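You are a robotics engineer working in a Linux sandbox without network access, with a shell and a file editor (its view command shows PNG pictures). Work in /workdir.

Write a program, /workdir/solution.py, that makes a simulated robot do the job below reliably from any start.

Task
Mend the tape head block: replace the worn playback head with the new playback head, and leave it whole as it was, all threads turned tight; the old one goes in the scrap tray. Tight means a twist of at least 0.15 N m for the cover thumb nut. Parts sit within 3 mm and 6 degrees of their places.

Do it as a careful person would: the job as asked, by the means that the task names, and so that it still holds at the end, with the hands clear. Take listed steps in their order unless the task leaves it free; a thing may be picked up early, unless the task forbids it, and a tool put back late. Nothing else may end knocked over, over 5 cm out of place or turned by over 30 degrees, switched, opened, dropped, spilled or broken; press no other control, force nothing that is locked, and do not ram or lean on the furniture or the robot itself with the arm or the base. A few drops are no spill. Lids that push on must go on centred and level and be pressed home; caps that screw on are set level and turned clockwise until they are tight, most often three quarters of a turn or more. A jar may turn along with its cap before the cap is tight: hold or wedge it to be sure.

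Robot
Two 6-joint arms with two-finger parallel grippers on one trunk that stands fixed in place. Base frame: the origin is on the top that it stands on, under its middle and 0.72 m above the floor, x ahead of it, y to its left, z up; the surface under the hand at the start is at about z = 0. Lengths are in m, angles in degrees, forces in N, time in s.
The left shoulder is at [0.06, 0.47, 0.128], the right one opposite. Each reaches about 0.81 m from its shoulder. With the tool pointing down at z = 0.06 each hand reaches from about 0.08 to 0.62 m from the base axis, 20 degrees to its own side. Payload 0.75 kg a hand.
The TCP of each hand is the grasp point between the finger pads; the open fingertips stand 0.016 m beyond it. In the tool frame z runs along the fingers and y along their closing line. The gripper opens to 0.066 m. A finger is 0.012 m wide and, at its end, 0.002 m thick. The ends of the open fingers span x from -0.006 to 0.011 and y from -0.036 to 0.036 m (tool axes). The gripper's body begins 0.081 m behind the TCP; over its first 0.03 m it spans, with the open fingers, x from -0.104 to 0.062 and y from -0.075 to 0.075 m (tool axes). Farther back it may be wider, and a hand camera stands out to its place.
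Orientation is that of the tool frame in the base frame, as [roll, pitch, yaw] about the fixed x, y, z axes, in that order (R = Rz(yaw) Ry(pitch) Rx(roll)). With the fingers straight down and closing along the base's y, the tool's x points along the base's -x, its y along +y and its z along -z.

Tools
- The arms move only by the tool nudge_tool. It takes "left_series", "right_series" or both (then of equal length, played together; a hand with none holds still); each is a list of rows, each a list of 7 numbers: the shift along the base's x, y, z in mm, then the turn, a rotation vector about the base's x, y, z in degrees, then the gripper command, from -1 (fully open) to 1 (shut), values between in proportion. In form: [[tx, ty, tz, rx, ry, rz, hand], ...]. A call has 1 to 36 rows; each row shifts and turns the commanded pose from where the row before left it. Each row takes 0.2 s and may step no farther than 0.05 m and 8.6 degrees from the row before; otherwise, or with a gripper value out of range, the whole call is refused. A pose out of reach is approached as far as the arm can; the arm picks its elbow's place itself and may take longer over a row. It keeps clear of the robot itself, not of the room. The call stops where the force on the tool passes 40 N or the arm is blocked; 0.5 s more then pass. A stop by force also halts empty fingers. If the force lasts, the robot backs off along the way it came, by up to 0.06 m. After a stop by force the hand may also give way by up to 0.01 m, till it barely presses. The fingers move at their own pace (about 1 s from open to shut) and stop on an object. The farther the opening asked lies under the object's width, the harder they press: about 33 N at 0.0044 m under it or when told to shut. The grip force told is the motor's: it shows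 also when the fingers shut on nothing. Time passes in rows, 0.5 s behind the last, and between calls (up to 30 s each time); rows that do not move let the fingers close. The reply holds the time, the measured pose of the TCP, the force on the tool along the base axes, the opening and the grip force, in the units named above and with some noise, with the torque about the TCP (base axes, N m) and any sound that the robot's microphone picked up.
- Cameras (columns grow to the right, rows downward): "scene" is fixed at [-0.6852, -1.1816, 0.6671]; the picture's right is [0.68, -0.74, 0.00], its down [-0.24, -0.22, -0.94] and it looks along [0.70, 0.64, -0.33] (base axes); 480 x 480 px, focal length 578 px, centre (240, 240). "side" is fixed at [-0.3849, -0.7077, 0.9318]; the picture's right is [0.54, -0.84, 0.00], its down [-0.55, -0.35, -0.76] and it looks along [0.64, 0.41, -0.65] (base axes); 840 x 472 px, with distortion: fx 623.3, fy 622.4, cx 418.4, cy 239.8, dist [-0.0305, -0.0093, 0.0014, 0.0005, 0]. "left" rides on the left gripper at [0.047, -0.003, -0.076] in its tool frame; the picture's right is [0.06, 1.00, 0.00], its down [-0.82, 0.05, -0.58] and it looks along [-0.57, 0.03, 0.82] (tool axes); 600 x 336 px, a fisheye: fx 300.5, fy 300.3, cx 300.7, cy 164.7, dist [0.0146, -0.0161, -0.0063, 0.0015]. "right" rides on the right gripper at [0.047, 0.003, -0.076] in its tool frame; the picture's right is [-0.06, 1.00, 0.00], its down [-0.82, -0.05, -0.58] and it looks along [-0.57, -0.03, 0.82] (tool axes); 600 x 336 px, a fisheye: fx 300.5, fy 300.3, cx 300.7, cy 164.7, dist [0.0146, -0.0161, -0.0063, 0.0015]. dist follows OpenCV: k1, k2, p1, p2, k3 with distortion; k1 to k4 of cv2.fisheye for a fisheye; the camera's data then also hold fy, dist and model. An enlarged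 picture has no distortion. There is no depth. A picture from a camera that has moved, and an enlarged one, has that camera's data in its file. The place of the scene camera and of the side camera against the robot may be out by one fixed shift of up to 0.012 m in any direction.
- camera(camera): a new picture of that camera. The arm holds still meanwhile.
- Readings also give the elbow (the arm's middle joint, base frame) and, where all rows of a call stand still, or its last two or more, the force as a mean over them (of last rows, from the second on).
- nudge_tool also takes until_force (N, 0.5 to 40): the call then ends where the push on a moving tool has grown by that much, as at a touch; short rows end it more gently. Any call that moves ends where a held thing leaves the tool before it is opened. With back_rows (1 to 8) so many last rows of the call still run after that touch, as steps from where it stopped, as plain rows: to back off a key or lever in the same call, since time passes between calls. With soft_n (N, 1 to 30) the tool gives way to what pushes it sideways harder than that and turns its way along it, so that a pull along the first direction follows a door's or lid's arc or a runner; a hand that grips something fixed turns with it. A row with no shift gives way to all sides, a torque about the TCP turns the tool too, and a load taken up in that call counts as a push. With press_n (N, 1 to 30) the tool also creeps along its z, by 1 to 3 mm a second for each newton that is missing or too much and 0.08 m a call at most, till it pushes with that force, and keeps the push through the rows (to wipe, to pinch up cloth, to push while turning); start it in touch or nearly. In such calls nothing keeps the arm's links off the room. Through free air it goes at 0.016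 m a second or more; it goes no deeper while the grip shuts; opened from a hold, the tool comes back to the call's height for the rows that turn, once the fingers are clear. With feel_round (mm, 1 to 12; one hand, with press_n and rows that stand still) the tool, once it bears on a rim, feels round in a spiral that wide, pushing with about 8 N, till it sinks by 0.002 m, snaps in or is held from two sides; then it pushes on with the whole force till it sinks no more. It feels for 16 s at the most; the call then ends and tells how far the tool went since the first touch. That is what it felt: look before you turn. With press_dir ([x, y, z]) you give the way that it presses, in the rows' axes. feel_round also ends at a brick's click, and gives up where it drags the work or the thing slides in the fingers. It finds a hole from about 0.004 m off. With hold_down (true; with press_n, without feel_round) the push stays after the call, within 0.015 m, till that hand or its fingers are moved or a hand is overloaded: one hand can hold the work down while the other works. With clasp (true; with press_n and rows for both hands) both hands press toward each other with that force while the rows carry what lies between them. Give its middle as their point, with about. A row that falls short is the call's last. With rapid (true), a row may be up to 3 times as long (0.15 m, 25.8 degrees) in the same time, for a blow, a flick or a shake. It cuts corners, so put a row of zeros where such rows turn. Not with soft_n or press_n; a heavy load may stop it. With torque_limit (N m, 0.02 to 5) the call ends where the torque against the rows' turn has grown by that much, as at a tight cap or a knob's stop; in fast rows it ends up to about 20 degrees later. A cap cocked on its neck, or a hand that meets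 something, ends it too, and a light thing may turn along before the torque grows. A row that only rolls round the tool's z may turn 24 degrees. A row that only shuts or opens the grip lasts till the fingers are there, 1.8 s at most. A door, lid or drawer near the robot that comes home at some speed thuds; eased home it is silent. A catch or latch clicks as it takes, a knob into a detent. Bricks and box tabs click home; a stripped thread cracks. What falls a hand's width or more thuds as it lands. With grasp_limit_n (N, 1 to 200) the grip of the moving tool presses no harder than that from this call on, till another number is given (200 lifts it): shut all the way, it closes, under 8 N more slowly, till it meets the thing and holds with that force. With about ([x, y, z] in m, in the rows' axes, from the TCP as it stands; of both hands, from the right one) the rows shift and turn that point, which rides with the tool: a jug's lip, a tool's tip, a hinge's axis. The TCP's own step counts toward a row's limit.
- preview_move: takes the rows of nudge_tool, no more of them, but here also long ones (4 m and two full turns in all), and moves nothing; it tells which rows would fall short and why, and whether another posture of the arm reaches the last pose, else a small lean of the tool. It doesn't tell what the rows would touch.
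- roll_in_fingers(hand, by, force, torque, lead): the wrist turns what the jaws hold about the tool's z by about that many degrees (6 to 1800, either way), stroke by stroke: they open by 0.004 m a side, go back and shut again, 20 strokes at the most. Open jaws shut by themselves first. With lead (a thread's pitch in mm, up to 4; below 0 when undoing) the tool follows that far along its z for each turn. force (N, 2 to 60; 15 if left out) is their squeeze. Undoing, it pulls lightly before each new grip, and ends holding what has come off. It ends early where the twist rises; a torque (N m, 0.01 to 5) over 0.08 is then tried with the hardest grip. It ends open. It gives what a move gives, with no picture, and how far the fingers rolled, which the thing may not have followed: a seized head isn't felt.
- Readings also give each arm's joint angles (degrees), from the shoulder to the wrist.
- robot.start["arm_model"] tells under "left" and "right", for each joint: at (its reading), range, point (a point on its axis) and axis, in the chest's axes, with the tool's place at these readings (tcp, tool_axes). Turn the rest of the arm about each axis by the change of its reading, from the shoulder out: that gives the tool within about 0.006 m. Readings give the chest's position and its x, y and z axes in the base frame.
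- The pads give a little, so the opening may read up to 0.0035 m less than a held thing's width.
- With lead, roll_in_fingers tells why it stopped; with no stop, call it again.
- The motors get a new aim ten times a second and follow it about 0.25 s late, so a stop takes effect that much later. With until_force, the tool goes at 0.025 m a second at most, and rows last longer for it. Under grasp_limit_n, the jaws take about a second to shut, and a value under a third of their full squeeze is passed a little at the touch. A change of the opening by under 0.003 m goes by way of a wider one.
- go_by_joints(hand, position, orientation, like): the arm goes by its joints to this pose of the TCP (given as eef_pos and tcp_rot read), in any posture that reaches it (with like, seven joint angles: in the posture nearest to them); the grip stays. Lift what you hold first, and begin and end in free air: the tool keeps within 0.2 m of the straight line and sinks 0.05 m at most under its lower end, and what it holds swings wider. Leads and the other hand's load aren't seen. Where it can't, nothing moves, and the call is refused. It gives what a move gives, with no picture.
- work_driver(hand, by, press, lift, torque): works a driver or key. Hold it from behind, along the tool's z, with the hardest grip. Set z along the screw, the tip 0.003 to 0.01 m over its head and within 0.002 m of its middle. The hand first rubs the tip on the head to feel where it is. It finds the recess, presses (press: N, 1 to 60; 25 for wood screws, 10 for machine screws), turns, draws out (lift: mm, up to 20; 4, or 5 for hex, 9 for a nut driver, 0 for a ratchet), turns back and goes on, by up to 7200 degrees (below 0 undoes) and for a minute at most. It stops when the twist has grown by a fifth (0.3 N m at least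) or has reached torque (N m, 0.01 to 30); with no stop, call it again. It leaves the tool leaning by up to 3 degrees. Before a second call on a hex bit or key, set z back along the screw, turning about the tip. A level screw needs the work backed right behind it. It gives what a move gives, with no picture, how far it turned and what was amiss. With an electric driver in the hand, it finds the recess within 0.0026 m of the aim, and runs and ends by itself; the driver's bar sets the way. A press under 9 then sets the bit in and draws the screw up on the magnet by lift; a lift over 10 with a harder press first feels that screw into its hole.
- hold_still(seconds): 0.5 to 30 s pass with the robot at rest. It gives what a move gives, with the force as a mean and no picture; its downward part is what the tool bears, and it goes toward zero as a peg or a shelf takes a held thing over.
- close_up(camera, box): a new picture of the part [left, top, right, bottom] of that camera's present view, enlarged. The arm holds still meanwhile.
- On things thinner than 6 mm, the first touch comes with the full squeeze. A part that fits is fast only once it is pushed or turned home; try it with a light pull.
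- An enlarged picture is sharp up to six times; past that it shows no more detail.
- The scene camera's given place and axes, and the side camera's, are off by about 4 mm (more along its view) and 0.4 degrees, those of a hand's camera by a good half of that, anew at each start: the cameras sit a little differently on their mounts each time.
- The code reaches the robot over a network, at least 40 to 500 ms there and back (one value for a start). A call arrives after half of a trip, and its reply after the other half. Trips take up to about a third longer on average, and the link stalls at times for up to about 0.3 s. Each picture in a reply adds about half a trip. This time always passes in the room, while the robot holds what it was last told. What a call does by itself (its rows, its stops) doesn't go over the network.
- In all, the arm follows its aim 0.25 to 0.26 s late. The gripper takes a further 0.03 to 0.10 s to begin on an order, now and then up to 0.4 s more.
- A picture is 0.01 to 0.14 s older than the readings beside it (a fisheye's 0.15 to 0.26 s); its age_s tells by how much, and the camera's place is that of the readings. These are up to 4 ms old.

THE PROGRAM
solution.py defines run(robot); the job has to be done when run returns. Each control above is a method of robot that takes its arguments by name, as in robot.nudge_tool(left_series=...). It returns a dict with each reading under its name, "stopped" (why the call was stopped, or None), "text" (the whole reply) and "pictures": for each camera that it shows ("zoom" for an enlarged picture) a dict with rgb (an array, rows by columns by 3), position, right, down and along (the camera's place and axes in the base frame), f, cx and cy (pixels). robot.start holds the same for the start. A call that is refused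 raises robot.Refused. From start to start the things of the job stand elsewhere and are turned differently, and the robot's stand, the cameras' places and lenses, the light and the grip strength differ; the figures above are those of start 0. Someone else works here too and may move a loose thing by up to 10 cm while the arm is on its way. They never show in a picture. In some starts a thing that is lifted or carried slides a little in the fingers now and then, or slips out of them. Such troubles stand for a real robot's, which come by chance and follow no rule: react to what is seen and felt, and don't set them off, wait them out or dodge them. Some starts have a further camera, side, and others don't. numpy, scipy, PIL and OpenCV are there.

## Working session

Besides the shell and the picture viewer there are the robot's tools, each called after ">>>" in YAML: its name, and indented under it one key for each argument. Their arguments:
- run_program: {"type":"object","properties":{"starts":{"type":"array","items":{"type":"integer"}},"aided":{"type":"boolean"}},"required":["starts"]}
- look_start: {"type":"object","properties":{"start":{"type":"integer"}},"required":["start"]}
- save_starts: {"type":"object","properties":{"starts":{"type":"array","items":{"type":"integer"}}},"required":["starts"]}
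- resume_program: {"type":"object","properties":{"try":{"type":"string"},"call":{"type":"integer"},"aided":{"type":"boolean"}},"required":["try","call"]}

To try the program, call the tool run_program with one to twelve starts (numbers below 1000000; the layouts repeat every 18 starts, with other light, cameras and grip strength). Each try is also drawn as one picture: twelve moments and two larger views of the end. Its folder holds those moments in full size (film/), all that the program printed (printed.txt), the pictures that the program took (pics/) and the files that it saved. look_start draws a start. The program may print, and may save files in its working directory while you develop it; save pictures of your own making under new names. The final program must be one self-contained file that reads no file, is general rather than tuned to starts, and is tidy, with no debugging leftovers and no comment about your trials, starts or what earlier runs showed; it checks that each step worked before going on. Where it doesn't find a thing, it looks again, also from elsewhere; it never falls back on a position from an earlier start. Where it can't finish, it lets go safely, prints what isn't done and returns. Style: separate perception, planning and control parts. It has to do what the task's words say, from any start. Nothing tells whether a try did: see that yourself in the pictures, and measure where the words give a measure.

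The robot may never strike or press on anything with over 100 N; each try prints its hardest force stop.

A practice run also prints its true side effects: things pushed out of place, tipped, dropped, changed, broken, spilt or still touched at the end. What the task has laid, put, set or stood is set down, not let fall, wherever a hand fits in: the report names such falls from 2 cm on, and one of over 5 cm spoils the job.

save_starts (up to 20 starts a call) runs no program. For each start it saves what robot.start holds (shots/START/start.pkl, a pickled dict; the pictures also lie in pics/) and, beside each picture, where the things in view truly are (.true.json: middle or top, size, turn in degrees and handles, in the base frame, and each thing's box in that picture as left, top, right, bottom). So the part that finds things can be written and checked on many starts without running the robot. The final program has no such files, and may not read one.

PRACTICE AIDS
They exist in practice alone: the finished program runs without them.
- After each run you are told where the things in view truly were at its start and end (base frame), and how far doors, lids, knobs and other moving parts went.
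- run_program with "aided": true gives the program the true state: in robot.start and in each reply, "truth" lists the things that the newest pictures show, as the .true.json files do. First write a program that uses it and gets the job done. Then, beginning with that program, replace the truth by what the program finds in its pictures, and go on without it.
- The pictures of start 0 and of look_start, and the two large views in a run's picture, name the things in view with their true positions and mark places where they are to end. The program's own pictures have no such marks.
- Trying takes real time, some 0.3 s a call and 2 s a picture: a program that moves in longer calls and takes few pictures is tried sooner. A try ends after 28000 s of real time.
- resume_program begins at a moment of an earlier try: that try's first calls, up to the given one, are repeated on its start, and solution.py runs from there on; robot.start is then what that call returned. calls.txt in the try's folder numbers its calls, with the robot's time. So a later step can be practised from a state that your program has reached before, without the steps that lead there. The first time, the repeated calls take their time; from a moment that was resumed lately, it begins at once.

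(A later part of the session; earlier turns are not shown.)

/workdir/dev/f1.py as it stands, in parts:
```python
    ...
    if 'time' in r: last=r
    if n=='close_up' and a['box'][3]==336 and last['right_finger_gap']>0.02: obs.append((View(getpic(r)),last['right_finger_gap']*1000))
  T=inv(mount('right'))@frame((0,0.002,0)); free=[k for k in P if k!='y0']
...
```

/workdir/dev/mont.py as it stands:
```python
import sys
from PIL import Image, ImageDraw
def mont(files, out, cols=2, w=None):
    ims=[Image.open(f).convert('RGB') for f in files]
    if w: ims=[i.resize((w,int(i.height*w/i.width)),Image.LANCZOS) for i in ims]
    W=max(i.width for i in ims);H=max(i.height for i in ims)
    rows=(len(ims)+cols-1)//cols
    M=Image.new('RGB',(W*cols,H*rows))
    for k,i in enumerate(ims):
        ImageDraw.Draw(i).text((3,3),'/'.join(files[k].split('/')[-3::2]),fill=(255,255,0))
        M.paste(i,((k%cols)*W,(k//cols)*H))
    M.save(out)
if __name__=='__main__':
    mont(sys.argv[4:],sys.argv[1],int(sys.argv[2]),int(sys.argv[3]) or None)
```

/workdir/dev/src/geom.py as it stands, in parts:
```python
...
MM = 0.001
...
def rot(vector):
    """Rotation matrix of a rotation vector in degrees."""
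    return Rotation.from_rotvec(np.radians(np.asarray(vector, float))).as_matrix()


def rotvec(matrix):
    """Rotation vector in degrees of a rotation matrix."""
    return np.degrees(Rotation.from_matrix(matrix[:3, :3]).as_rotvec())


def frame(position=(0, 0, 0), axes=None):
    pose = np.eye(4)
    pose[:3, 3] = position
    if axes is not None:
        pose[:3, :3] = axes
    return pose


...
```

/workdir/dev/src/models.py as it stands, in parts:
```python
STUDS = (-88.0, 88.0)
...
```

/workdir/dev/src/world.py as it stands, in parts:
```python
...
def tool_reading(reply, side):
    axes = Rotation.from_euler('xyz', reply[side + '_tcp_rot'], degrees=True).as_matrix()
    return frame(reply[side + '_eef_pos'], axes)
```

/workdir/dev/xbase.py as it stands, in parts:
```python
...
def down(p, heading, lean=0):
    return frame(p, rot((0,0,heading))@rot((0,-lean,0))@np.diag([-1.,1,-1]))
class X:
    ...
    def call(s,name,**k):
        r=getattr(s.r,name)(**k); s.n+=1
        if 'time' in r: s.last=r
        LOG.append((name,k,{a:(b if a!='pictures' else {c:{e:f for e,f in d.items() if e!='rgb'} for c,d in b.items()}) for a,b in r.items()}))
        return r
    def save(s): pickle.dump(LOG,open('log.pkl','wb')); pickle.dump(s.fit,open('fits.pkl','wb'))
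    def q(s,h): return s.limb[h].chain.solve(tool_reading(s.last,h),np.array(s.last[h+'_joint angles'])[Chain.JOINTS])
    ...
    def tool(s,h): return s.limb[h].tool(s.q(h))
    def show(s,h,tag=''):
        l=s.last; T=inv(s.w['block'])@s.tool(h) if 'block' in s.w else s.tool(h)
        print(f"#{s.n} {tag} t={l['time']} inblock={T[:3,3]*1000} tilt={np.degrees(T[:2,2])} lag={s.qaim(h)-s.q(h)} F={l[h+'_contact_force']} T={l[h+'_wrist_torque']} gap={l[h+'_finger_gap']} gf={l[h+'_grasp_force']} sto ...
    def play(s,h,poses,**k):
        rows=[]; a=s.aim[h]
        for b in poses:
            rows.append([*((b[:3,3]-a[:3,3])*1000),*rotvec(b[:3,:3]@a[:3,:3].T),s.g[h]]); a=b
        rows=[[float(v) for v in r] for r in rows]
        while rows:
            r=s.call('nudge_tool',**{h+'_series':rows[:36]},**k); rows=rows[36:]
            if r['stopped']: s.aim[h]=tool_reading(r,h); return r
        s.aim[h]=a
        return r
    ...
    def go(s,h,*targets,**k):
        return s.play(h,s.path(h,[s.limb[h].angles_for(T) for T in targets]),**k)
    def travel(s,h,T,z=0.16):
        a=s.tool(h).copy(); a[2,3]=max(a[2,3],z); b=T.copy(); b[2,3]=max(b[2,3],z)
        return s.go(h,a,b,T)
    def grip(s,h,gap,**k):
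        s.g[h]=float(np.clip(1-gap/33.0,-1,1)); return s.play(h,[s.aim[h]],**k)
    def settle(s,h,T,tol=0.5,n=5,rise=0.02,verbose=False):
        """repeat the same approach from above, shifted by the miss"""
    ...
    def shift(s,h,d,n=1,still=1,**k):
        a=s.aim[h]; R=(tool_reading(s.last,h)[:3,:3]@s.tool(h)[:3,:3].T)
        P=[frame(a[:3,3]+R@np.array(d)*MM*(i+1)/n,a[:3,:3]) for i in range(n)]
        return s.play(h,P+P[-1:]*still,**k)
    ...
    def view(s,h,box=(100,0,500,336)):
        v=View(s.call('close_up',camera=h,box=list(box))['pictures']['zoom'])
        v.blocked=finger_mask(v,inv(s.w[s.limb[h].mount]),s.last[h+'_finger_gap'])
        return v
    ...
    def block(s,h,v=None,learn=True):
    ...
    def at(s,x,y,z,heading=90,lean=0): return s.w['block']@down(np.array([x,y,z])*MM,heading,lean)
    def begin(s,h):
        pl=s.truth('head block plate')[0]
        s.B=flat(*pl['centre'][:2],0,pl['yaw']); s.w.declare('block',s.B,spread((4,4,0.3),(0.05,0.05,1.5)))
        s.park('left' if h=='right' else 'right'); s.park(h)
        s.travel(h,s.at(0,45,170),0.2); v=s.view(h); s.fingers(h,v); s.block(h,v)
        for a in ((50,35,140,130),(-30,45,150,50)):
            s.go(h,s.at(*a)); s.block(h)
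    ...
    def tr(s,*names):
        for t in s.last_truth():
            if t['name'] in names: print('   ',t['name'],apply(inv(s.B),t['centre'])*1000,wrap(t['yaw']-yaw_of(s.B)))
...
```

>>> run_program:
  starts: [4]
  aided: true

```text
start 4: the program ran to its end; ended at 119 s after 66 calls; force stops 0; side effects: none; picture: runs/009_start4/film.png
truly, at the start (base frame, m): head block plate middle [0.248, -0.1, 0.037], turned -102.0 degrees; tape guide middle [0.224, -0.013, 0.032], turned -102.0 degrees; tape guide middle [0.191, -0.17, 0.032], turned -102.0 degrees; hum shield middle [0.238, -0.147, 0.037], turned -102.0 degrees; head cover middle [0.248, -0.1, 0.067], turned -102.0 degrees; erase head middle [0.258, -0.053, 0.035], turned -102.0 degrees; record head middle [0.248, -0.1, 0.035], turned -102.0 degrees; playback head middle [0.371, -0.088, 0.016], turned 86.0 degrees; cover thumb nut middle [0.266, -0.013, 0.069], turned -102.0 degrees; cover thumb nut middle [0.23, -0.186, 0.069], turned -102.0 degrees; worn playback head middle [0.238, -0.147, 0.035], turned -102.0 degrees; scrap top [0.266, 0.114, 0.004], turned -85.0 degrees; scrap tray middle [0.266, 0.114, 0.011], turned -85.0 degrees; head block leaflet middle [0.559, -0.466, 0.133], turned -104.0 degrees; spare head board middle [0.344, -0.298, 0.009], turned -85.0 degrees
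truly, at the end (base frame, m): head block plate middle [0.246, -0.102, 0.037], turned -102.0 degrees; tape guide middle [0.224, -0.015, 0.032], turned -103.0 degrees; tape guide middle [0.189, -0.171, 0.032], turned -102.0 degrees; hum shield middle [0.236, -0.149, 0.037], turned -102.0 degrees; head cover middle [0.246, -0.102, 0.067], turned -102.0 degrees; erase head middle [0.257, -0.055, 0.035], turned -102.0 degrees; record head middle [0.246, -0.102, 0.035], turned -102.0 degrees; playback head middle [0.371, -0.088, 0.016], turned 86.0 degrees; cover thumb nut middle [0.265, -0.016, 0.069], turned -102.0 degrees; cover thumb nut middle [0.227, -0.188, 0.074], turned -25.0 degrees; scrap top [0.266, 0.114, 0.004], turned -85.0 degrees; spare head board middle [0.344, -0.298, 0.009], turned -85.0 degrees; scrap tray middle [0.266, 0.114, 0.011], turned -85.0 degrees; head block leaflet middle [0.559, -0.466, 0.133], turned -104.0 degrees; brown carton left bottom flap middle [0.258, -0.18, -0.352], turned to 0.0 degrees (shut 90.0, open 0.0); brown carton front bottom flap middle [0.254, -0.215, -0.358], turned to 0.0 degrees (shut 90.0, open 0.0)
truly, parts that move: brown carton left bottom flap turns from 90 (shut) to 0 (open) degrees: 0 at the start, 0 to 0 on the way, 0 at the end; brown carton front bottom flap turns from 90 (shut) to 0 (open) degrees: 0 at the start, 0 to 0 on the way, 0 at the end
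0208 gf=33.0 stop=None
#44 turn t=82.5 inblock=[92.64 -2.75 79.58] tilt=[1.54 0.36] lag=[-0.67 -0.43  0.76  0.28 -2.75 82.03] F=[-3.8, -7.5, -1.3] T=[0.3, 0.07, -0.03] gap=0.0208 gf=32.9 stop=None
    cover thumb nut [-86.68  -1.04  69.  ] 0.0
    cover thumb nut [89.26 -1.47 72.  ] -164.0
#46 pull t=84.3 inblock=[92.56 -2.77 79.68] tilt=[1.66 0.42] lag=[-0.72 -0.89  0.47  0.41 -2.1  82.4 ] F=[-1.6, -3.5, -14.0] T=[0.27, -0.02, -0.06] gap=0.0208 gf=32.6 stop=None
    cover thumb nut [-86.68  -1.04  69.  ] 0.0
    cover thumb nut [89.26 -1.47 72.  ] -164.0
#50 back t=91.3 inblock=[93.85  0.44 78.41] tilt=[1.   1.59] lag=[-0.69 -0.01 -0.03  1.44 -1.57 82.76] F=[-2.6, -2.9, -2.4] T=[0.0, -0.01, 0.06] gap=0.0318 gf=0.1 stop=None
#51 grip t=92.5 inblock=[92.78 -0.16 78.58] tilt=[0.68 1.7 ] lag=[-0.85  0.07 -0.09  1.45 -1.25 82.38] F=[0.7, -1.6, -0.2] T=[-0.11, 0.07, 0.07] gap=0.0203 gf=33.2 stop=None
#52 turn t=96.2 inblock=[92.78 -2.92 79.58] tilt=[1.53 0.36] lag=[-0.69 -0.47  0.63  0.29 -2.57 82.3 ] F=[-2.9, -6.4, -1.2] T=[0.27, -0.03, -0.05] gap=0.0203 gf=33.0 stop=None
    cover thumb nut [-86.68  -1.04  69.  ] 0.0
    cover thumb nut [89.26 -1.47 73.  ] 136.0
#54 pull t=98.0 inblock=[92.78 -2.93 79.69] tilt=[1.61 0.33] lag=[-0.67 -0.91  0.33  0.3  -1.9  82.8 ] F=[-1.4, -2.4, -9.7] T=[0.23, -0.06, -0.01] gap=0.0203 gf=33.4 stop=None
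    cover thumb nut [-86.68  -1.04  69.  ] 0.0
    cover thumb nut [89.26 -1.47 73.  ] 136.0
#58 back t=104.8 inblock=[92.59  0.71 78.3 ] tilt=[0.92 1.66] lag=[-0.74 -0.27  0.09  1.5  -1.33 82.97] F=[0.7, -2.5, 0.2] T=[0.15, 0.03, 0.03] gap=0.0324 gf=0.1 stop=None
#59 grip t=106.3 inblock=[92.12 -0.39 78.39] tilt=[0.83 1.68] lag=[-0.94 -0.22  0.05  1.49 -1.24 82.17] F=[2.5, 2.3, 0.3] T=[-0.22, 0.17, 0.07] gap=0.021 gf=33.2 stop=None
#60 turn t=110.2 inblock=[93.16 -3.15 79.08] tilt=[1.8  0.48] lag=[-0.82 -0.67  0.58  0.5  -2.54 82.17] F=[-3.0, -5.0, -0.1] T=[0.15, 0.01, -0.06] gap=0.021 gf=33.1 stop=None
    cover thumb nut [-85.7   -0.84  69.  ] 0.0
    cover thumb nut [90.44 -2.24 74.  ] 76.0
#62 pull t=112.0 inblock=[93.06 -3.18 79.49] tilt=[1.87 0.45] lag=[-0.8  -1.09  0.32  0.51 -1.94 82.56] F=[-2.6, -2.8, -11.8] T=[0.12, -0.07, 0.0] gap=0.021 gf=33.0 stop=None
    cover thumb nut [-85.7   -0.84  70.  ] 0.0
    cover thumb nut [90.44 -2.24 74.  ] 76.0
#66 back t=118.7 inblock=[92.59 -1.35 78.74] tilt=[1.06 1.37] lag=[-0.93 -0.34  0.09  1.22 -1.48 82.62] F=[-0.9, -1.7, -3.4] T=[0.21, 0.03, -0.01] gap=0.0316 gf=0.0 stop=None
```

```bash
cd /workdir; cat runs/009_start4/printed.txt | cut -c1-230
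```

```text
fingers 0.99 [ 49.74   1.56 -78.84]
#4 block sup=0.74 n=348 innov=[-7.26  3.55 -1.88] [1.83 0.51 0.74] -> [247.33 -99.55  -0.  ] -102.2
#6 block sup=0.81 n=311 innov=[ 0.68 -0.14 -0.28] [0.52 0.16 0.07] -> [247.65 -98.42   0.02] -102.5
#8 block sup=0.81 n=310 innov=[ 0.26 -0.1  -0.94] [0.05 0.03 0.04] -> [ 246.67 -100.17    0.01] -102.5
#11 block sup=0.75 n=303 innov=[-0.52  0.27 -0.74] [ 0.09 -0.06  0.07] -> [ 246.75 -100.04   -0.03] -102.6
#17 block sup=0.71 n=272 innov=[ 0.2   0.32 -0.25] [ 0.04 -0.09  0.04] -> [ 246.9  -100.33   -0.04] -102.6
#17 hover t=36.9 inblock=[88.36 -1.09 99.74] tilt=[0.1  0.14] lag=[-0.18 -0.15  1.36 -0.31 -2.36 -0.21] F=[1.1, 0.9, 3.5] T=[-0.13, 0.13, -0.02] gap=0.0361 gf=0.2 stop=None
#18 down t=39.3 inblock=[87.12 -0.04 81.61] tilt=[-0.09  0.26] lag=[-0.2  -0.02  1.43 -0.33 -2.34 -0.1 ] F=[0.4, 0.9, 3.8] T=[-0.1, 0.09, -0.06] gap=0.0361 gf=0.0 stop=None
[  60.97    1.64  117.41   -2.15   59.27 -152.59]
#19 grip t=40.7 inblock=[87.86  0.82 81.01] tilt=[-0.03  0.33] lag=[-0.08 -0.03  1.31 -0.23 -2.25 -0.02] F=[-0.4, 1.6, 8.1] T=[-0.17, 0.0, -0.02] gap=0.0207 gf=33.1 stop=None
#20 turn t=41.9 inblock=[87.59  0.3  80.93] tilt=[0.22 1.11] lag=[-0.64 -0.12  1.22  0.65 -2.03 82.04] F=[2.8, 2.0, 3.9] T=[0.06, 0.38, -0.06] gap=0.0208 gf=33.4 stop=None
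    cover thumb nut [-88.84  -0.48  69.  ] 0.0
    cover thumb nut [87.86  0.27 70.  ] 23.0
#22 pull t=43.6 inblock=[87.84  0.15 81.02] tilt=[0.24 1.2 ] lag=[-0.69 -0.47  0.8   0.78 -1.26 82.2 ] F=[2.1, 2.7, -5.3] T=[0.38, 0.04, -0.03] gap=0.0208 gf=33.0 stop=None
    cover thumb nut [-88.84  -0.48  69.  ] 0.0
    cover thumb nut [87.86  0.27 70.  ] 24.0
#26 back t=50.5 inblock=[92.78 -1.67 78.08] tilt=[0.51 1.57] lag=[-1.02  0.43 -0.11  1.25 -1.47 82.62] F=[-2.1, -3.9, 8.5] T=[-0.27, 0.34, 0.05] gap=0.0323 gf=1.3 stop=None
#27 grip t=51.6 inblock=[90.34  0.96 78.48] tilt=[-0.28  2.09] lag=[-0.86  0.47 -0.08  1.57 -0.64 82.29] F=[1.0, 0.0, -0.1] T=[0.03, 0.06, 0.02] gap=0.0203 gf=33.1 stop=None
#28 turn t=55.4 inblock=[90.36 -0.79 79.07] tilt=[0.7  0.92] lag=[-0.65 -0.19  0.71  0.62 -1.97 81.84] F=[-0.1, -3.5, 0.4] T=[0.39, 0.15, -0.05] gap=0.0206 gf=32.7 stop=None
    cover thumb nut [-87.86  -0.27  69.  ] 0.0
    cover thumb nut [87.86  0.27 70.  ] -37.0
#30 pull t=57.2 inblock=[90.39 -0.88 79.17] tilt=[0.79 0.98] lag=[-0.7  -0.62  0.4   0.73 -1.3  82.42] F=[0.2, -1.0, -6.6] T=[0.28, -0.05, -0.02] gap=0.0206 gf=33.3 stop=None
    cover thumb nut [-87.86  -0.27  69.  ] 0.0
    cover thumb nut [87.86  0.27 70.  ] -37.0
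#34 back t=63.9 inblock=[93.72 -0.79 78.19] tilt=[0.83 1.6 ] lag=[-0.89  0.29 -0.08  1.39 -1.64 83.28] F=[-2.0, -4.2, 6.3] T=[-0.3, 0.24, 0.1] gap=0.032 gf=1.0 stop=None
#35 grip t=65.1 inblock=[91.13  0.98 78.53] tilt=[0.15 1.9 ] lag=[-0.78  0.25  0.04  1.5  -0.98 82.12] F=[1.7, -2.2, -0.3] T=[0.15, -0.06, 0.0] gap=0.0206 gf=32.8 stop=None
#36 turn t=68.9 inblock=[91.75 -1.77 79.14] tilt=[1.23 0.6 ] lag=[-0.65 -0.35  0.75  0.44 -2.44 81.66] F=[-1.7, -5.1, -0.4] T=[0.29, 0.16, -0.08] gap=0.0206 gf=33.0 stop=None
    cover thumb nut [-87.86  -0.27  69.  ] 0.0
    cover thumb nut [88.07 -0.7  71.  ] -99.0
#38 pull t=70.7 inblock=[91.69 -1.89 79.24] tilt=[1.31 0.66] lag=[-0.7  -0.79  0.44  0.56 -1.76 82.52] F=[-0.1, -0.6, -13.2] T=[0.37, 0.01, 0.0] gap=0.0206 gf=32.9 stop=None
    cover thumb nut [-87.86  -0.27  69.  ] 0.0
    cover thumb nut [88.07 -0.7  71.  ] -98.0
#42 back t=77.5 inblock=[93.14 -1.   78.09] tilt=[0.64 1.55] lag=[-0.89  0.2  -0.18  1.29 -1.3  82.72] F=[-1.1, -4.3, 4.8] T=[-0.19, 0.2, 0.06] gap=0.0318 gf=1.0 stop=None
#43 grip t=78.7 inblock=[91.56  0.85 78.44] tilt=[0.27 1.88] lag=[-0.79  0.15 -0.05  1.53 -0.93 82.3 ] F=[0.5, -3.8, -0.6] T=[0.19, -0.09, 0.04] gap=0.0208 gf=33.0 stop=None
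#44 turn t=82.5 inblock=[92.64 -2.75 79.58] tilt=[1.54 0.36] lag=[-0.67 -0.43  0.76  0.28 -2.75 82.03] F=[-3.8, -7.5, -1.3] T=[0.3, 0.07, -0.03] gap=0.0208 gf=32.9 stop=None
    cover thumb nut [-86.68  -1.04  69.  ] 0.0
    cover thumb nut [89.26 -1.47 72.  ] -164.0
#46 pull t=84.3 inblock=[92.56 -2.77 79.68] tilt=[1.66 0.42] lag=[-0.72 -0.89  0.47  0.41 -2.1  82.4 ] F=[-1.6, -3.5, -14.0] T=[0.27, -0.02, -0.06] gap=0.0208 gf=32.6 stop=None
    cover thumb nut [-86.68  -1.04  69.  ] 0.0
    cover thumb nut [89.26 -1.47 72.  ] -164.0
#50 back t=91.3 inblock=[93.85  0.44 78.41] tilt=[1.   1.59] lag=[-0.69 -0.01 -0.03  1.44 -1.57 82.76] F=[-2.6, -2.9, -2.4] T=[0.0, -0.01, 0.06] gap=0.0318 gf=0.1 stop=None
#51 grip t=92.5 inblock=[92.78 -0.16 78.58] tilt=[0.68 1.7 ] lag=[-0.85  0.07 -0.09  1.45 -1.25 82.38] F=[0.7, -1.6, -0.2] T=[-0.11, 0.07, 0.07] gap=0.0203 gf=33.2 stop=None
#52 turn t=96.2 inblock=[92.78 -2.92 79.58] tilt=[1.53 0.36] lag=[-0.69 -0.47  0.63  0.29 -2.57 82.3 ] F=[-2.9, -6.4, -1.2] T=[0.27, -0.03, -0.05] gap=0.0203 gf=33.0 stop=None
    cover thumb nut [-86.68  -1.04  69.  ] 0.0
    cover thumb nut [89.26 -1.47 73.  ] 136.0
#54 pull t=98.0 inblock=[92.78 -2.93 79.69] tilt=[1.61 0.33] lag=[-0.67 -0.91  0.33  0.3  -1.9  82.8 ] F=[-1.4, -2.4, -9.7] T=[0.23, -0.06, -0.01] gap=0.0203 gf=33.4 stop=None
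    cover thumb nut [-86.68  -1.04  69.  ] 0.0
    cover thumb nut [89.26 -1.47 73.  ] 136.0
#58 back t=104.8 inblock=[92.59  0.71 78.3 ] tilt=[0.92 1.66] lag=[-0.74 -0.27  0.09  1.5  -1.33 82.97] F=[0.7, -2.5, 0.2] T=[0.15, 0.03, 0.03] gap=0.0324 gf=0.1 stop=None
#59 grip t=106.3 inblock=[92.12 -0.39 78.39] tilt=[0.83 1.68] lag=[-0.94 -0.22  0.05  1.49 -1.24 82.17] F=[2.5, 2.3, 0.3] T=[-0.22, 0.17, 0.07] gap=0.021 gf=33.2 stop=None
#60 turn t=110.2 inblock=[93.16 -3.15 79.08] tilt=[1.8  0.48] lag=[-0.82 -0.67  0.58  0.5  -2.54 82.17] F=[-3.0, -5.0, -0.1] T=[0.15, 0.01, -0.06] gap=0.021 gf=33.1 stop=None
    cover thumb nut [-85.7   -0.84  69.  ] 0.0
    cover thumb nut [90.44 -2.24 74.  ] 76.0
#62 pull t=112.0 inblock=[93.06 -3.18 79.49] tilt=[1.87 0.45] lag=[-0.8  -1.09  0.32  0.51 -1.94 82.56] F=[-2.6, -2.8, -11.8] T=[0.12, -0.07, 0.0] gap=0.021 gf=33.0 stop=None
    cover thumb nut [-85.7   -0.84  70.  ] 0.0
    cover thumb nut [90.44 -2.24 74.  ] 76.0
#66 back t=118.7 inblock=[92.59 -1.35 78.74] tilt=[1.06 1.37] lag=[-0.93 -0.34  0.09  1.22 -1.48 82.62] F=[-0.9, -1.7, -3.4] T=[0.21, 0.03, -0.01] gap=0.0316 gf=0.0 stop=None
```

```bash
cd /workdir; cat <<'EOF' | dev/xbuild.sh
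def run(robot):
    x=X(robot); h='right'
    try:
        x.begin(h)
        x.grip(h,36)
        hd=90
        x.go(h,x.at(88,0,130,hd)); x.block(h); x.settle(h,x.at(88,0,100,hd)); x.block(h); x.show(h,'hover')
        x.shift(h,[0,0,-19],n=3); x.show(h,'down'); print(x.q(h))
        for k in range(10):
            r=x.call('roll_in_fingers',hand=h,by=-1800,force=20,lead=-1.0); print(r['text'].split('chest axes')[1][50:].replace('\n','; '),r['stopped']); x.show(h,'rolled'); x.view(h); x.tr('cover thumb nut')
            if r['right_finger_gap']<0.03: break
        x.shift(h,[0,0,30],n=4); x.show(h,'up'); x.view(h); x.tr('cover thumb nut')
    finally: x.save()
EOF
```

```text
(no output)
```

>>> run_program:
  starts: [4]
  aided: true

```text
start 4: the program ran to its end; ended at 431 s after 32 calls; force stops 0; side effects: none; picture: runs/010_start4/film.png
truly, at the start (base frame, m): head block plate middle [0.248, -0.1, 0.037], turned -102.0 degrees; tape guide middle [0.224, -0.013, 0.032], turned -102.0 degrees; tape guide middle [0.191, -0.17, 0.032], turned -102.0 degrees; hum shield middle [0.238, -0.147, 0.037], turned -102.0 degrees; head cover middle [0.248, -0.1, 0.067], turned -102.0 degrees; erase head middle [0.258, -0.053, 0.035], turned -102.0 degrees; record head middle [0.248, -0.1, 0.035], turned -102.0 degrees; playback head middle [0.371, -0.088, 0.016], turned 86.0 degrees; cover thumb nut middle [0.266, -0.013, 0.069], turned -102.0 degrees; cover thumb nut middle [0.23, -0.186, 0.069], turned -102.0 degrees; worn playback head middle [0.238, -0.147, 0.035], turned -102.0 degrees; scrap top [0.266, 0.114, 0.004], turned -85.0 degrees; scrap tray middle [0.266, 0.114, 0.011], turned -85.0 degrees; head block leaflet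 middle [0.559, -0.466, 0.133], turned -104.0 degrees; spare head board middle [0.344, -0.298, 0.009], turned -85.0 degrees
truly, at the end (base frame, m): head block plate middle [0.247, -0.1, 0.037], turned -102.0 degrees; tape guide middle [0.224, -0.013, 0.032], turned -102.0 degrees; tape guide middle [0.19, -0.169, 0.032], turned -102.0 degrees; hum shield middle [0.237, -0.147, 0.037], turned -102.0 degrees; head cover middle [0.247, -0.1, 0.067], turned -102.0 degrees; erase head middle [0.257, -0.053, 0.035], turned -102.0 degrees; record head middle [0.247, -0.1, 0.035], turned -102.0 degrees; playback head middle [0.371, -0.088, 0.016], turned 86.0 degrees; cover thumb nut middle [0.266, -0.014, 0.069], turned -102.0 degrees; cover thumb nut middle [0.229, -0.185, 0.075], turned 165.0 degrees; scrap top [0.266, 0.114, 0.004], turned -85.0 degrees; spare head board middle [0.344, -0.298, 0.009], turned -85.0 degrees; scrap tray middle [0.266, 0.114, 0.011], turned -85.0 degrees; head block leaflet middle [0.559, -0.466, 0.133], turned -104.0 degrees
truly, parts that move: brown carton left bottom flap turns from 90 (shut) to 0 (open) degrees: 0 at the start, 0 to 0 on the way, 0 at the end
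#18 down t=34.2 inblock=[87.6   0.82 81.08] tilt=[ 0.02 -0.3 ] lag=[-0.53  0.85  0.29  0.47 -0.8  -0.95] F=[0.3, 1.2, 2.9] T=[-0.13, 0.13, -0.03] gap=0.0361 gf=0.0 stop=None
[ 60.53   1.65 117.42  -1.56  59.43  72.04]
0]]; fingers rolled: -456.0; strokes: 6 None
#19 rolled t=103.7 inblock=[87.84  0.54 83.66] tilt=[0.75 0.13] lag=[  -0.98    0.84    0.86    1.27   -1.88 -142.2 ] F=[0.7, 1.7, 1.0] T=[-0.15, 0.08, -0.01] gap=0.0539 gf=0.0 stop=None
    cover thumb nut [-88.84  -0.48  69.  ] 0.0
    cover thumb nut [87.86  0.27 71.  ] 95.0
0]]; fingers rolled: -540.0; strokes: 4 None
#21 rolled t=175.2 inblock=[90.53 -3.27 88.79] tilt=[1.79 0.38] lag=[  -1.79    1.39    1.27    1.85   -3.76 -144.64] F=[1.6, 3.0, 1.4] T=[-0.17, 0.09, 0.02] gap=0.0658 gf=0.1 stop=None
    cover thumb nut [-88.84  -0.48  69.  ] 0.0
    cover thumb nut [87.86  0.27 72.  ] -83.0
0]]; fingers rolled: -482.0; strokes: 5 None
#23 rolled t=248.8 inblock=[88.73 -1.34 89.29] tilt=[ 2.3  -0.07] lag=[  -1.4     0.66    2.27    1.54   -4.65 -126.15] F=[0.0, 2.4, 1.5] T=[-0.17, 0.06, -0.03] gap=0.0528 gf=0.0 stop=None
    cover thumb nut [-87.86  -0.27  69.  ] 0.0
    cover thumb nut [88.07 -0.7  73.  ] -2.0
0]]; fingers rolled: -710.0; strokes: 5 None
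#25 rolled t=318.1 inblock=[88.14 -0.75 90.66] tilt=[2.54 0.26] lag=[  -1.56    0.57    2.67    1.96   -5.09 -128.7 ] F=[0.6, 0.6, 0.4] T=[-0.15, 0.09, -0.01] gap=0.0528 gf=0.0 stop=None
    cover thumb nut [-87.86  -0.27  69.  ] 0.0
    cover thumb nut [88.07 -0.7  75.  ] -15.0
0]]; fingers rolled: -471.0; strokes: 6 None
#27 rolled t=393.4 inblock=[87.86 -0.56 94.89] tilt=[2.76 0.08] lag=[  -1.48    0.72    3.38    1.83   -6.21 -130.11] F=[0.4, 1.2, 0.9] T=[-0.16, 0.05, 0.06] gap=0.0528 gf=0.0 stop=None
    cover thumb nut [-87.86  -0.27  69.  ] 0.0
    cover thumb nut [88.07 -0.7  75.  ] 96.0
0]]; fingers rolled: -170.0; strokes: 2; stopped: the grip shut on nothing the grip shut on nothing
#29 rolled t=427.8 inblock=[ 82.94  -2.48 102.26] tilt=[ 1.71 -0.2 ] lag=[-1.68  1.13  4.46  1.14 -6.86 39.71] F=[-0.2, 3.2, 3.6] T=[-0.13, 0.07, -0.03] gap=0.0 gf=0.1 stop=the grip shut on nothing
    cover thumb nut [-87.86  -0.27  69.  ] 0.0
    cover thumb nut [89.82  0.69 76.  ] -90.0
#31 up t=430.0 inblock=[ 86.81  -3.48 121.24] tilt=[ 3.73 -0.73] lag=[-1.56 -0.89  4.39  1.29 -6.85 39.79] F=[0.6, 0.4, -4.6] T=[0.18, -0.07, -0.01] gap=0.036 gf=0.0 stop=None
    cover thumb nut [-87.86  -0.27  69.  ] 0.0
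    cover thumb nut [87.09 -0.91 75.  ] -93.0
```

```bash
cd /workdir; cat >> dev/xbase.py <<'EOF'
    def rows(s,h,rows,**k):
        """rows: (pose, gap mm)"""
        out=[]; a=s.aim[h]
        for b,gap in rows:
            s.g[h]=float(np.clip(1-gap/33.0,-1,1))
            out.append([float(v) for v in (*((b[:3,3]-a[:3,3])*1000),*rotvec(b[:3,:3]@a[:3,:3].T),s.g[h])]); a=b
        r=s.call('nudge_tool',**{h+'_series':out},**k)
        s.aim[h]=tool_reading(r,h) if r['stopped'] else a
        return r
    def strokes(s,h,n,deg,**k):
        a=s.aim[h]; rows=[]; m=int(np.ceil(abs(deg)/23))
        for i in range(n):
            rows.append((a,0))
            rows+=[(a@frame((0,0,0),rot((0,0,-deg*j/m))),0) for j in range(1,m+1)]
            rows.append((rows[-1][0],30))
            rows+=[(a@frame((0,0,0),rot((0,0,-deg*j/m))),30) for j in range(m-1,-1,-1)]
        return s.rows(h,rows,**k)
    def reach_down(s,h,T,rise=19,look=True):
        H=frame(T[:3,3]+[0,0,rise*MM],T[:3,:3])
        s.travel(h,frame(T[:3,3]+[0,0,(rise+25)*MM],T[:3,:3]),0.15)
        s.settle(h,H,tol=0.7)
    def put(s,h,xy,z,heading,gap):
        T=down([*xy,z*MM],heading); s.reach_down(h,T,15)
        r=s.shift(h,[0,0,-19],n=5,until_force=6); print('put',s.tool(h)[:3,3]*1000,r['stopped'],r[h+'_contact_force'])
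        s.grip(h,gap); s.shift(h,[0,0,50],n=3)
EOF
cat <<'EOF' | dev/xbuild.sh
def run(robot):
    x=X(robot); h='right'
    try:
        x.begin(h)
        for k,spot in ((1,(0.21,-0.29)),(0,(0.25,-0.27))):
            x.grip(h,36); sx=STUDS[k]
            x.travel(h,x.at(sx,0,130,90),0.15); x.block(h); x.settle(h,x.at(sx,0,100,90)); x.block(h); x.show(h,'hover')
            x.shift(h,[0,0,-19],n=3); x.show(h,'down')
            for i in range(10):
                x.strokes(h,2,135,grasp_limit_n=30); x.shift(h,[0,0,0.6],still=0)
                if i%3==0: x.show(h,'str'); x.view(h); x.tr('cover thumb nut')
            x.grip(h,0); x.shift(h,[0,0,30],n=6); x.show(h,'up'); x.parts[f'nut{k}']=0; x.block(h); x.tr('cover thumb nut')
            x.view(h,(240,60,360,180))
            x.put(h,spot,19,0,36); x.view(h)
        x.grip(h,36)
        x.travel(h,x.at(0,0,130,0),0.15); x.block(h); x.settle(h,x.at(0,0,100,0)); x.block(h); x.shift(h,[0,0,-19],n=3); x.show(h,'cover')
        x.grip(h,0); x.show(h,'grip'); x.view(h); x.shift(h,[0,0,40],n=8); x.show(h,'up'); x.view(h); x.tr('head cover'); x.parts['cover']=0
        x.put(h,(0.13,-0.17),23,-102,36); x.view(h)
        for a in ((48,20,130,90),(48,20,130,-70),(48,0,130,0),(0,0,130,160),(88,20,110,90)):
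            x.travel(h,x.at(*a),0.14); x.block(h)
        x.grip(h,38); x.reach_down(h,x.at(48,0,61,90),19); x.block(h); x.shift(h,[0,0,-19],n=3); x.show(h,'shield'); x.view(h)
        x.grip(h,0); x.show(h,'grip'); x.view(h); x.shift(h,[0,0,50],n=10); x.show(h,'up'); x.view(h); x.tr('hum shield','worn playback head'); x.parts['shield']=0
        x.put(h,(0.36,-0.19),44,0,40); x.view(h)
        for a in ((48,20,110,90),(48,20,110,-70),(48,0,110,0)):
            x.travel(h,x.at(*a),0.13); x.block(h)
        x.grip(h,30); x.reach_down(h,x.at(48,0,54,90),19); x.block(h); x.shift(h,[0,0,-19],n=3); x.show(h,'head'); x.view(h)
        x.grip(h,0); x.show(h,'grip'); x.view(h)
        for i in range(5): x.shift(h,[0,0,5],n=1); x.show(h,'up')
        x.view(h); x.tr('worn playback head','head block plate'); x.shift(h,[0,0,30],n=3); x.view(h)
        x.put(h,(0.29,-0.23),35,0,40); x.view(h)
        for a in ((48,20,110,90),(48,10,90,90),(48,20,110,-70),(48,0,110,0),(20,0,110,160)):
            x.travel(h,x.at(*a),0.13); x.block(h)
        for hd in (-100,0,100,170):
            x.travel(h,down([0.36,-0.19,0.09],hd),0.12); x.view(h)
    finally: x.save()
EOF
```

```text
(no output)
```

>>> run_program:
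  starts: [4]
  aided: true

```text
start 4: the program crashed; ended at 313 s after 116 calls; force stops 0; side effects: none; picture: runs/011_start4/film.png
truly, at the start (base frame, m): head block plate middle [0.248, -0.1, 0.037], turned -102.0 degrees; tape guide middle [0.224, -0.013, 0.032], turned -102.0 degrees; tape guide middle [0.191, -0.17, 0.032], turned -102.0 degrees; hum shield middle [0.238, -0.147, 0.037], turned -102.0 degrees; head cover middle [0.248, -0.1, 0.067], turned -102.0 degrees; erase head middle [0.258, -0.053, 0.035], turned -102.0 degrees; record head middle [0.248, -0.1, 0.035], turned -102.0 degrees; playback head middle [0.371, -0.088, 0.016], turned 86.0 degrees; cover thumb nut middle [0.266, -0.013, 0.069], turned -102.0 degrees; cover thumb nut middle [0.23, -0.186, 0.069], turned -102.0 degrees; worn playback head middle [0.238, -0.147, 0.035], turned -102.0 degrees; scrap top [0.266, 0.114, 0.004], turned -85.0 degrees; scrap tray middle [0.266, 0.114, 0.011], turned -85.0 degrees; head block leaflet middle [0.559, -0.466, 0.133], turned -104.0 degrees; spare head board middle [0.344, -0.298, 0.009], turned -85.0 degrees
truly, at the end (base frame, m): head block plate middle [0.236, -0.111, 0.037], turned -96.0 degrees; tape guide middle [0.203, -0.027, 0.032], turned -95.0 degrees; tape guide middle [0.188, -0.186, 0.032], turned -94.0 degrees; hum shield middle [0.231, -0.158, 0.037], turned -96.0 degrees; head cover middle [0.236, -0.111, 0.067], turned -96.0 degrees; erase head middle [0.24, -0.063, 0.035], turned -96.0 degrees; record head middle [0.236, -0.111, 0.035], turned -96.0 degrees; playback head middle [0.371, -0.088, 0.016], turned 86.0 degrees; cover thumb nut middle [0.244, -0.023, 0.075], turned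 -154.0 degrees; cover thumb nut middle [0.212, -0.291, 0.008], turned 149.0 degrees; worn playback head middle [0.231, -0.158, 0.035], turned -96.0 degrees; scrap top [0.266, 0.114, 0.004], turned -85.0 degrees; spare head board middle [0.344, -0.298, 0.009], turned -85.0 degrees; scrap tray middle [0.266, 0.114, 0.011], turned -85.0 degrees
truly, parts that move: brown carton left bottom flap turns from 90 (shut) to 0 (open) degrees: 0 at the start, 0 to 0 on the way, 0 at the end; brown carton back bottom flap turns from 90 (shut) to 0 (open) degrees: 0 at the start, 0 to 0 on the way, 0 at the end; brown carton front bottom flap turns from 90 (shut) to 0 (open) degrees: 0 at the start, 0 to 0 on the way, 0 at the end
lt=[ 2.12 -0.18] lag=[ 0.1  -2.55 -0.39  0.42  0.35 -0.06] F=[0.1, -1.8, -4.8] T=[0.13, -0.12, 0.03] gap=0.0002 gf=25.6 stop=None
#93 block sup=0.09 n=371 innov=[0.22 1.31 0.26] [-0.14  0.04 -0.14] -> [ 246.42 -101.44   -0.04] -102.5
    cover thumb nut [-74.49 -19.92  75.  ] -52.0
    cover thumb nut [194.31   4.5    8.  ] -109.0
put [ 251.63 -270.28   15.65] stopped in row 6 (right hand): the force on the tool changed by as much as was asked; the commanded pose now lies on the row's line, as far along as the tool got [-1.7, -1.3, 5.6]
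#105 block sup=0.09 n=272 innov=[ 0.3   0.86 -0.07] [ 0.03 -0.05 -0.13] -> [ 246.42 -101.44   -0.04] -102.5
#111 block sup=0.10 n=246 innov=[-0.12  0.46  0.22] [-0.01  0.   -0.04] -> [ 246.42 -101.44   -0.04] -102.5
#112 cover t=307.3 inblock=[-0.92  0.5  91.14] tilt=[-0.82  0.28] lag=[-0.45  0.13  1.71  0.74 -2.1  -0.52] F=[-0.2, -0.3, 18.2] T=[-0.23, 0.44, 0.06] gap=0.0362 gf=1.0 stop=None
#113 grip t=308.9 inblock=[-2.61 -5.32 91.39] tilt=[-1.32 -0.44] lag=[-0.9   0.29  1.51 -0.15 -1.75 -0.11] F=[-3.3, 1.7, 15.8] T=[-0.23, 0.26, -0.03] gap=0.0001 gf=24.3 stop=None
#115 up t=312.0 inblock=[  4.6   -1.18 105.9 ] tilt=[ 1.87 -0.55] lag=[-0.25 -2.42  0.24  0.63 -0.89 -0.14] F=[0.4, 0.6, -4.9] T=[0.18, -0.04, -0.03] gap=0.0001 gf=24.4 stop=None
    head cover [13.25 -9.45 67.  ] 6.0
Traceback (most recent call last):
  File "solution.py", line 733, in run
    x.put(h,(0.13,-0.17),23,-102,36); x.view(h)
    ~~~~~^^^^^^^^^^^^^^^^^^^^^^^^^^^
  File "solution.py", line 713, in put
    T=down([*xy,z*MM],heading); s.reach_down(h,T,15)
                                ~~~~~~~~~~~~^^^^^^^^
  File "solution.py", line 710, in reach_down
    s.travel(h,frame(T[:3,3]+[0,0,(rise+25)*MM],T[:3,:3]),0.15)
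    ~~~~~~~~^^^^^^^^^^^^^^^^^^^^^^^^^^^^^^^^^^^^^^^^^^^^^^^^^^^
  File "solution.py", line 625, in travel
    return s.go(h,a,b,T)
           ~~~~^^^^^^^^^
  File "solution.py", line 622, in go
    return s.play(h,s.path(h,[s.limb[h].angles_for(T) for T in targets]),**k)
                    ~~~~~~^^^^^^^^^^^^^^^^^^^^^^^^^^^^^^^^^^^^^^^^^^^^^^
  File "solution.py", line 614, in path
    P=[ch.forward(a+(b-a)*k/n)[0] for k in range(n+1)]
                     ~^~
TypeError: unsupported operand type(s) for -: 'NoneType' and 'float'
```

```bash
cd /workdir; cat runs/011_start4/printed.txt | cut -c1-200 | head -90
```

```text
fingers 0.99 [ 49.74   1.56 -78.85]
#4 block sup=0.75 n=345 innov=[-7.41  3.25 -1.87] [1.88 0.64 0.77] -> [247.19 -99.74  -0.  ] -102.2
#6 block sup=0.80 n=309 innov=[ 0.21  0.35 -0.06] [ 0.54  0.12 -0.07] -> [247.19 -99.47   0.  ] -102.3
#8 block sup=0.81 n=313 innov=[ 0.05  0.52 -0.64] [0.09 0.06 0.08] -> [ 246.78 -100.14   -0.01] -102.5
#11 block sup=0.78 n=402 innov=[ 0.08  0.16 -0.07] [ 0.15 -0.07 -0.07] -> [246.89 -99.87  -0.01] -102.5
#17 block sup=0.79 n=356 innov=[ 0.16 -0.19 -0.32] [ 0.08 -0.09  0.04] -> [ 246.6  -100.12   -0.02] -102.5
#17 hover t=36.0 inblock=[ 88.42   0.59 100.44] tilt=[-0.17  0.03] lag=[-0.63  0.81  0.32  1.01 -0.7  -1.35] F=[1.6, -0.2, 3.9] T=[-0.13, 0.14, 0.01] gap=0.036 gf=0.2 stop=None
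#18 down t=39.7 inblock=[87.7   1.39 81.07] tilt=[-0.27  0.19] lag=[-0.71  0.85  0.17  1.12 -0.47 -1.43] F=[1.4, 0.2, 3.1] T=[-0.14, 0.15, -0.03] gap=0.036 gf=0.0 stop=None
#20 str t=48.7 inblock=[90.11  1.65 77.77] tilt=[ 0.32 -0.21] lag=[-0.41  0.44 -0.17  0.89 -0.41 -1.15] F=[-1.1, -1.8, 0.0] T=[0.2, -0.01, 0.0] gap=0.0295 gf=0.1 stop=None
    cover thumb nut [-87.86  -0.27  69.  ] 0.0
    cover thumb nut [87.86  0.27 70.  ] -119.0
#27 str t=75.2 inblock=[89.93  2.02 77.97] tilt=[ 0.31 -0.22] lag=[-0.34  0.24 -0.26  0.89 -0.1  -0.78] F=[0.1, -1.8, -0.5] T=[0.17, -0.07, 0.02] gap=0.0297 gf=0.1 stop=None
    cover thumb nut [-87.86  -0.27  69.  ] 0.0
    cover thumb nut [87.86  0.27 72.  ] -109.0
#34 str t=101.6 inblock=[90.    0.69 79.3 ] tilt=[ 0.62 -0.32] lag=[-0.55  0.07 -0.16  0.89 -0.37 -1.09] F=[-0.1, -0.2, -0.3] T=[0.03, 0.04, 0.01] gap=0.0295 gf=0.0 stop=None
    cover thumb nut [-87.86  -0.27  69.  ] 0.0
    cover thumb nut [87.86  0.27 74.  ] -121.0
#41 str t=128.0 inblock=[89.82  1.44 80.7 ] tilt=[ 0.51 -0.43] lag=[-0.35 -0.   -0.15  0.74 -0.24 -0.91] F=[1.4, 1.0, 0.0] T=[0.19, -0.03, 0.0] gap=0.0306 gf=0.0 stop=None
    cover thumb nut [-87.66  -1.25  69.  ] 0.0
    cover thumb nut [89.05 -0.5  75.  ] -122.0
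#44 up t=131.7 inblock=[ 93.66  -1.03 102.27] tilt=[ 2.11 -0.59] lag=[-0.61 -1.   -0.72  1.16 -0.23 -1.32] F=[0.1, -0.8, -5.7] T=[0.16, -0.09, -0.03] gap=0.0204 gf=33.2 stop=None
#45 block sup=0.72 n=332 innov=[ 0.9   0.19 -0.19] [ 0.08 -0.06 -0.03] -> [ 246.45 -101.04   -0.03] -102.5
    cover thumb nut [-87.66  -1.25  69.  ] 0.0
    cover thumb nut [93.59 -2.6  97.  ] -121.0
put [ 210.94 -290.61   15.83] stopped in row 6 (right hand): the force on the tool changed by as much as was asked; the commanded pose now lies on the row's line, as far along as the tool got [-1.0, -
#59 block sup=0.77 n=467 innov=[0.91 0.18 0.63] [ 0.04 -0.03  0.01] -> [ 246.45 -101.54   -0.06] -102.5
#65 block sup=0.77 n=392 innov=[ 0.28 -0.19  0.39] [ 0.08 -0.11 -0.06] -> [ 246.42 -101.44   -0.04] -102.5
#65 hover t=168.2 inblock=[-87.69   0.35  96.41] tilt=[ 0.32 -0.17] lag=[-0.06 -1.29  0.57  0.04 -0.1   0.11] F=[2.8, 6.1, 1.6] T=[-0.14, 0.12, 0.0] gap=0.0354 gf=0.1 stop=None
#66 down t=172.8 inblock=[-88.43   1.11  85.21] tilt=[-0.57  0.15] lag=[-0.12 -0.35  0.49  0.16 -0.03 -0.04] F=[1.5, 2.8, 2.6] T=[-0.13, 0.11, 0.02] gap=0.0354 gf=0.1 stop=None
#68 str t=181.5 inblock=[-87.18   2.78  78.2 ] tilt=[0.23 0.05] lag=[ 0.07 -1.14  0.34  0.23  0.11 -0.1 ] F=[2.2, 5.4, 2.0] T=[-0.11, 0.08, -0.01] gap=0.0295 gf=0.1 stop=None
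    cover thumb nut [-87.66  -1.25  70.  ] -120.0
    cover thumb nut [194.31   4.5    8.  ] -109.0
#75 str t=207.8 inblock=[-87.02   3.01  77.01] tilt=[0.41 0.05] lag=[ 0.1  -1.41  0.21  0.26  0.32  0.4 ] F=[3.5, 8.1, 2.5] T=[-0.19, 0.07, 0.02] gap=0.0295 gf=0.1 stop=None
    cover thumb nut [-86.26  -3.    72.  ] -153.0
    cover thumb nut [194.31   4.5    8.  ] -109.0
#82 str t=239.1 inblock=[-83.36  12.97  77.04] tilt=[1.1  0.94] lag=[ 0.9  -1.56  0.11  1.32  0.1   0.62] F=[8.1, 6.0, 5.3] T=[-0.22, 0.07, 0.14] gap=0.0306 gf=1.4 stop=None
    cover thumb nut [-77.25  -2.11  74.  ] -160.0
    cover thumb nut [194.31   4.5    8.  ] -109.0
#89 str t=268.0 inblock=[-86.85   2.62  81.61] tilt=[ 0.32 -0.06] lag=[ 0.12 -1.26  0.15  0.14  0.31  0.26] F=[2.7, 5.4, 1.3] T=[-0.15, 0.09, 0.01] gap=0.03 gf=0.1 stop=None
    cover thumb nut [-74.49 -19.92  75.  ] -80.0
    cover thumb nut [194.31   4.5    8.  ] -109.0
#92 up t=272.0 inblock=[-84.03   1.74  97.64] tilt=[ 2.12 -0.18] lag=[ 0.1  -2.55 -0.39  0.42  0.35 -0.06] F=[0.1, -1.8, -4.8] T=[0.13, -0.12, 0.03] gap=0.0002 gf=25.6 stop=None
#93 block sup=0.09 n=371 innov=[0.22 1.31 0.26] [-0.14  0.04 -0.14] -> [ 246.42 -101.44   -0.04] -102.5
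    cover thumb nut [-74.49 -19.92  75.  ] -52.0
    cover thumb nut [194.31   4.5    8.  ] -109.0
put [ 251.63 -270.28   15.65] stopped in row 6 (right hand): the force on the tool changed by as much as was asked; the commanded pose now lies on the row's line, as far along as the tool got [-1.7, -
#105 block sup=0.09 n=272 innov=[ 0.3   0.86 -0.07] [ 0.03 -0.05 -0.13] -> [ 246.42 -101.44   -0.04] -102.5
#111 block sup=0.10 n=246 innov=[-0.12  0.46  0.22] [-0.01  0.   -0.04] -> [ 246.42 -101.44   -0.04] -102.5
#112 cover t=307.3 inblock=[-0.92  0.5  91.14] tilt=[-0.82  0.28] lag=[-0.45  0.13  1.71  0.74 -2.1  -0.52] F=[-0.2, -0.3, 18.2] T=[-0.23, 0.44, 0.06] gap=0.0362 gf=1.0 stop=None
#113 grip t=308.9 inblock=[-2.61 -5.32 91.39] tilt=[-1.32 -0.44] lag=[-0.9   0.29  1.51 -0.15 -1.75 -0.11] F=[-3.3, 1.7, 15.8] T=[-0.23, 0.26, -0.03] gap=0.0001 gf=24.3 stop=None
#115 up t=312.0 inblock=[  4.6   -1.18 105.9 ] tilt=[ 1.87 -0.55] lag=[-0.25 -2.42  0.24  0.63 -0.89 -0.14] F=[0.4, 0.6, -4.9] T=[0.18, -0.04, -0.03] gap=0.0001 gf=24.4 stop=None
    head cover [13.25 -9.45 67.  ] 6.0
Traceback (most recent call last):
  File "solution.py", line 733, in run
    x.put(h,(0.13,-0.17),23,-102,36); x.view(h)
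    ~~~~~^^^^^^^^^^^^^^^^^^^^^^^^^^^
  File "solution.py", line 713, in put
    T=down([*xy,z*MM],heading); s.reach_down(h,T,15)
                                ~~~~~~~~~~~~^^^^^^^^
  File "solution.py", line 710, in reach_down
    s.travel(h,frame(T[:3,3]+[0,0,(rise+25)*MM],T[:3,:3]),0.15)
    ~~~~~~~~^^^^^^^^^^^^^^^^^^^^^^^^^^^^^^^^^^^^^^^^^^^^^^^^^^^
  File "solution.py", line 625, in travel
    return s.go(h,a,b,T)
           ~~~~^^^^^^^^^
  File "solution.py", line 622, in go
    return s.play(h,s.path(h,[s.limb[h].angles_for(T) for T in targets]),**k)
                    ~~~~~~^^^^^^^^^^^^^^^^^^^^^^^^^^^^^^^^^^^^^^^^^^^^^^
  File "solution.py", line 614, in path
    P=[ch.forward(a+(b-a)*k/n)[0] for k in range(n+1)]
                     ~^~
TypeError: unsupported operand type(s) for -: 'NoneType' and 'float'
```

```bash
cd /workdir; ls runs/011_start4/pics/*zoom.png | cat -n | tr '\n' ' ' | sed 's#runs/011_start4/pics/##g'; python dev/mont.py dev/m.png 4 450 $(ls runs/011_start4/pics/*zoom.png | sed -n '6p;9p;10p;11p;14p;15p;16p;17p')
```

```text
     1	005_zoom.png      2	008_zoom.png      3	011_zoom.png      4	015_zoom.png      5	023_zoom.png      6	028_zoom.png      7	038_zoom.png      8	048_zoom.png      9	058_zoom.png     10	061_zoom.png     11	062_zoom.png     12	074_zoom.png     13	078_zoom.png     14	085_zoom.png     15	090_zoom.png     16	099_zoom.png     17	108_zoom.png     18	116_zoom.png     19	120_zoom.png     20	121_zoom.png     21	130_zoom.png     22	133_zoom.png     23	140_zoom.png     24	143_zoom.png     25	145_zoom.png 
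```

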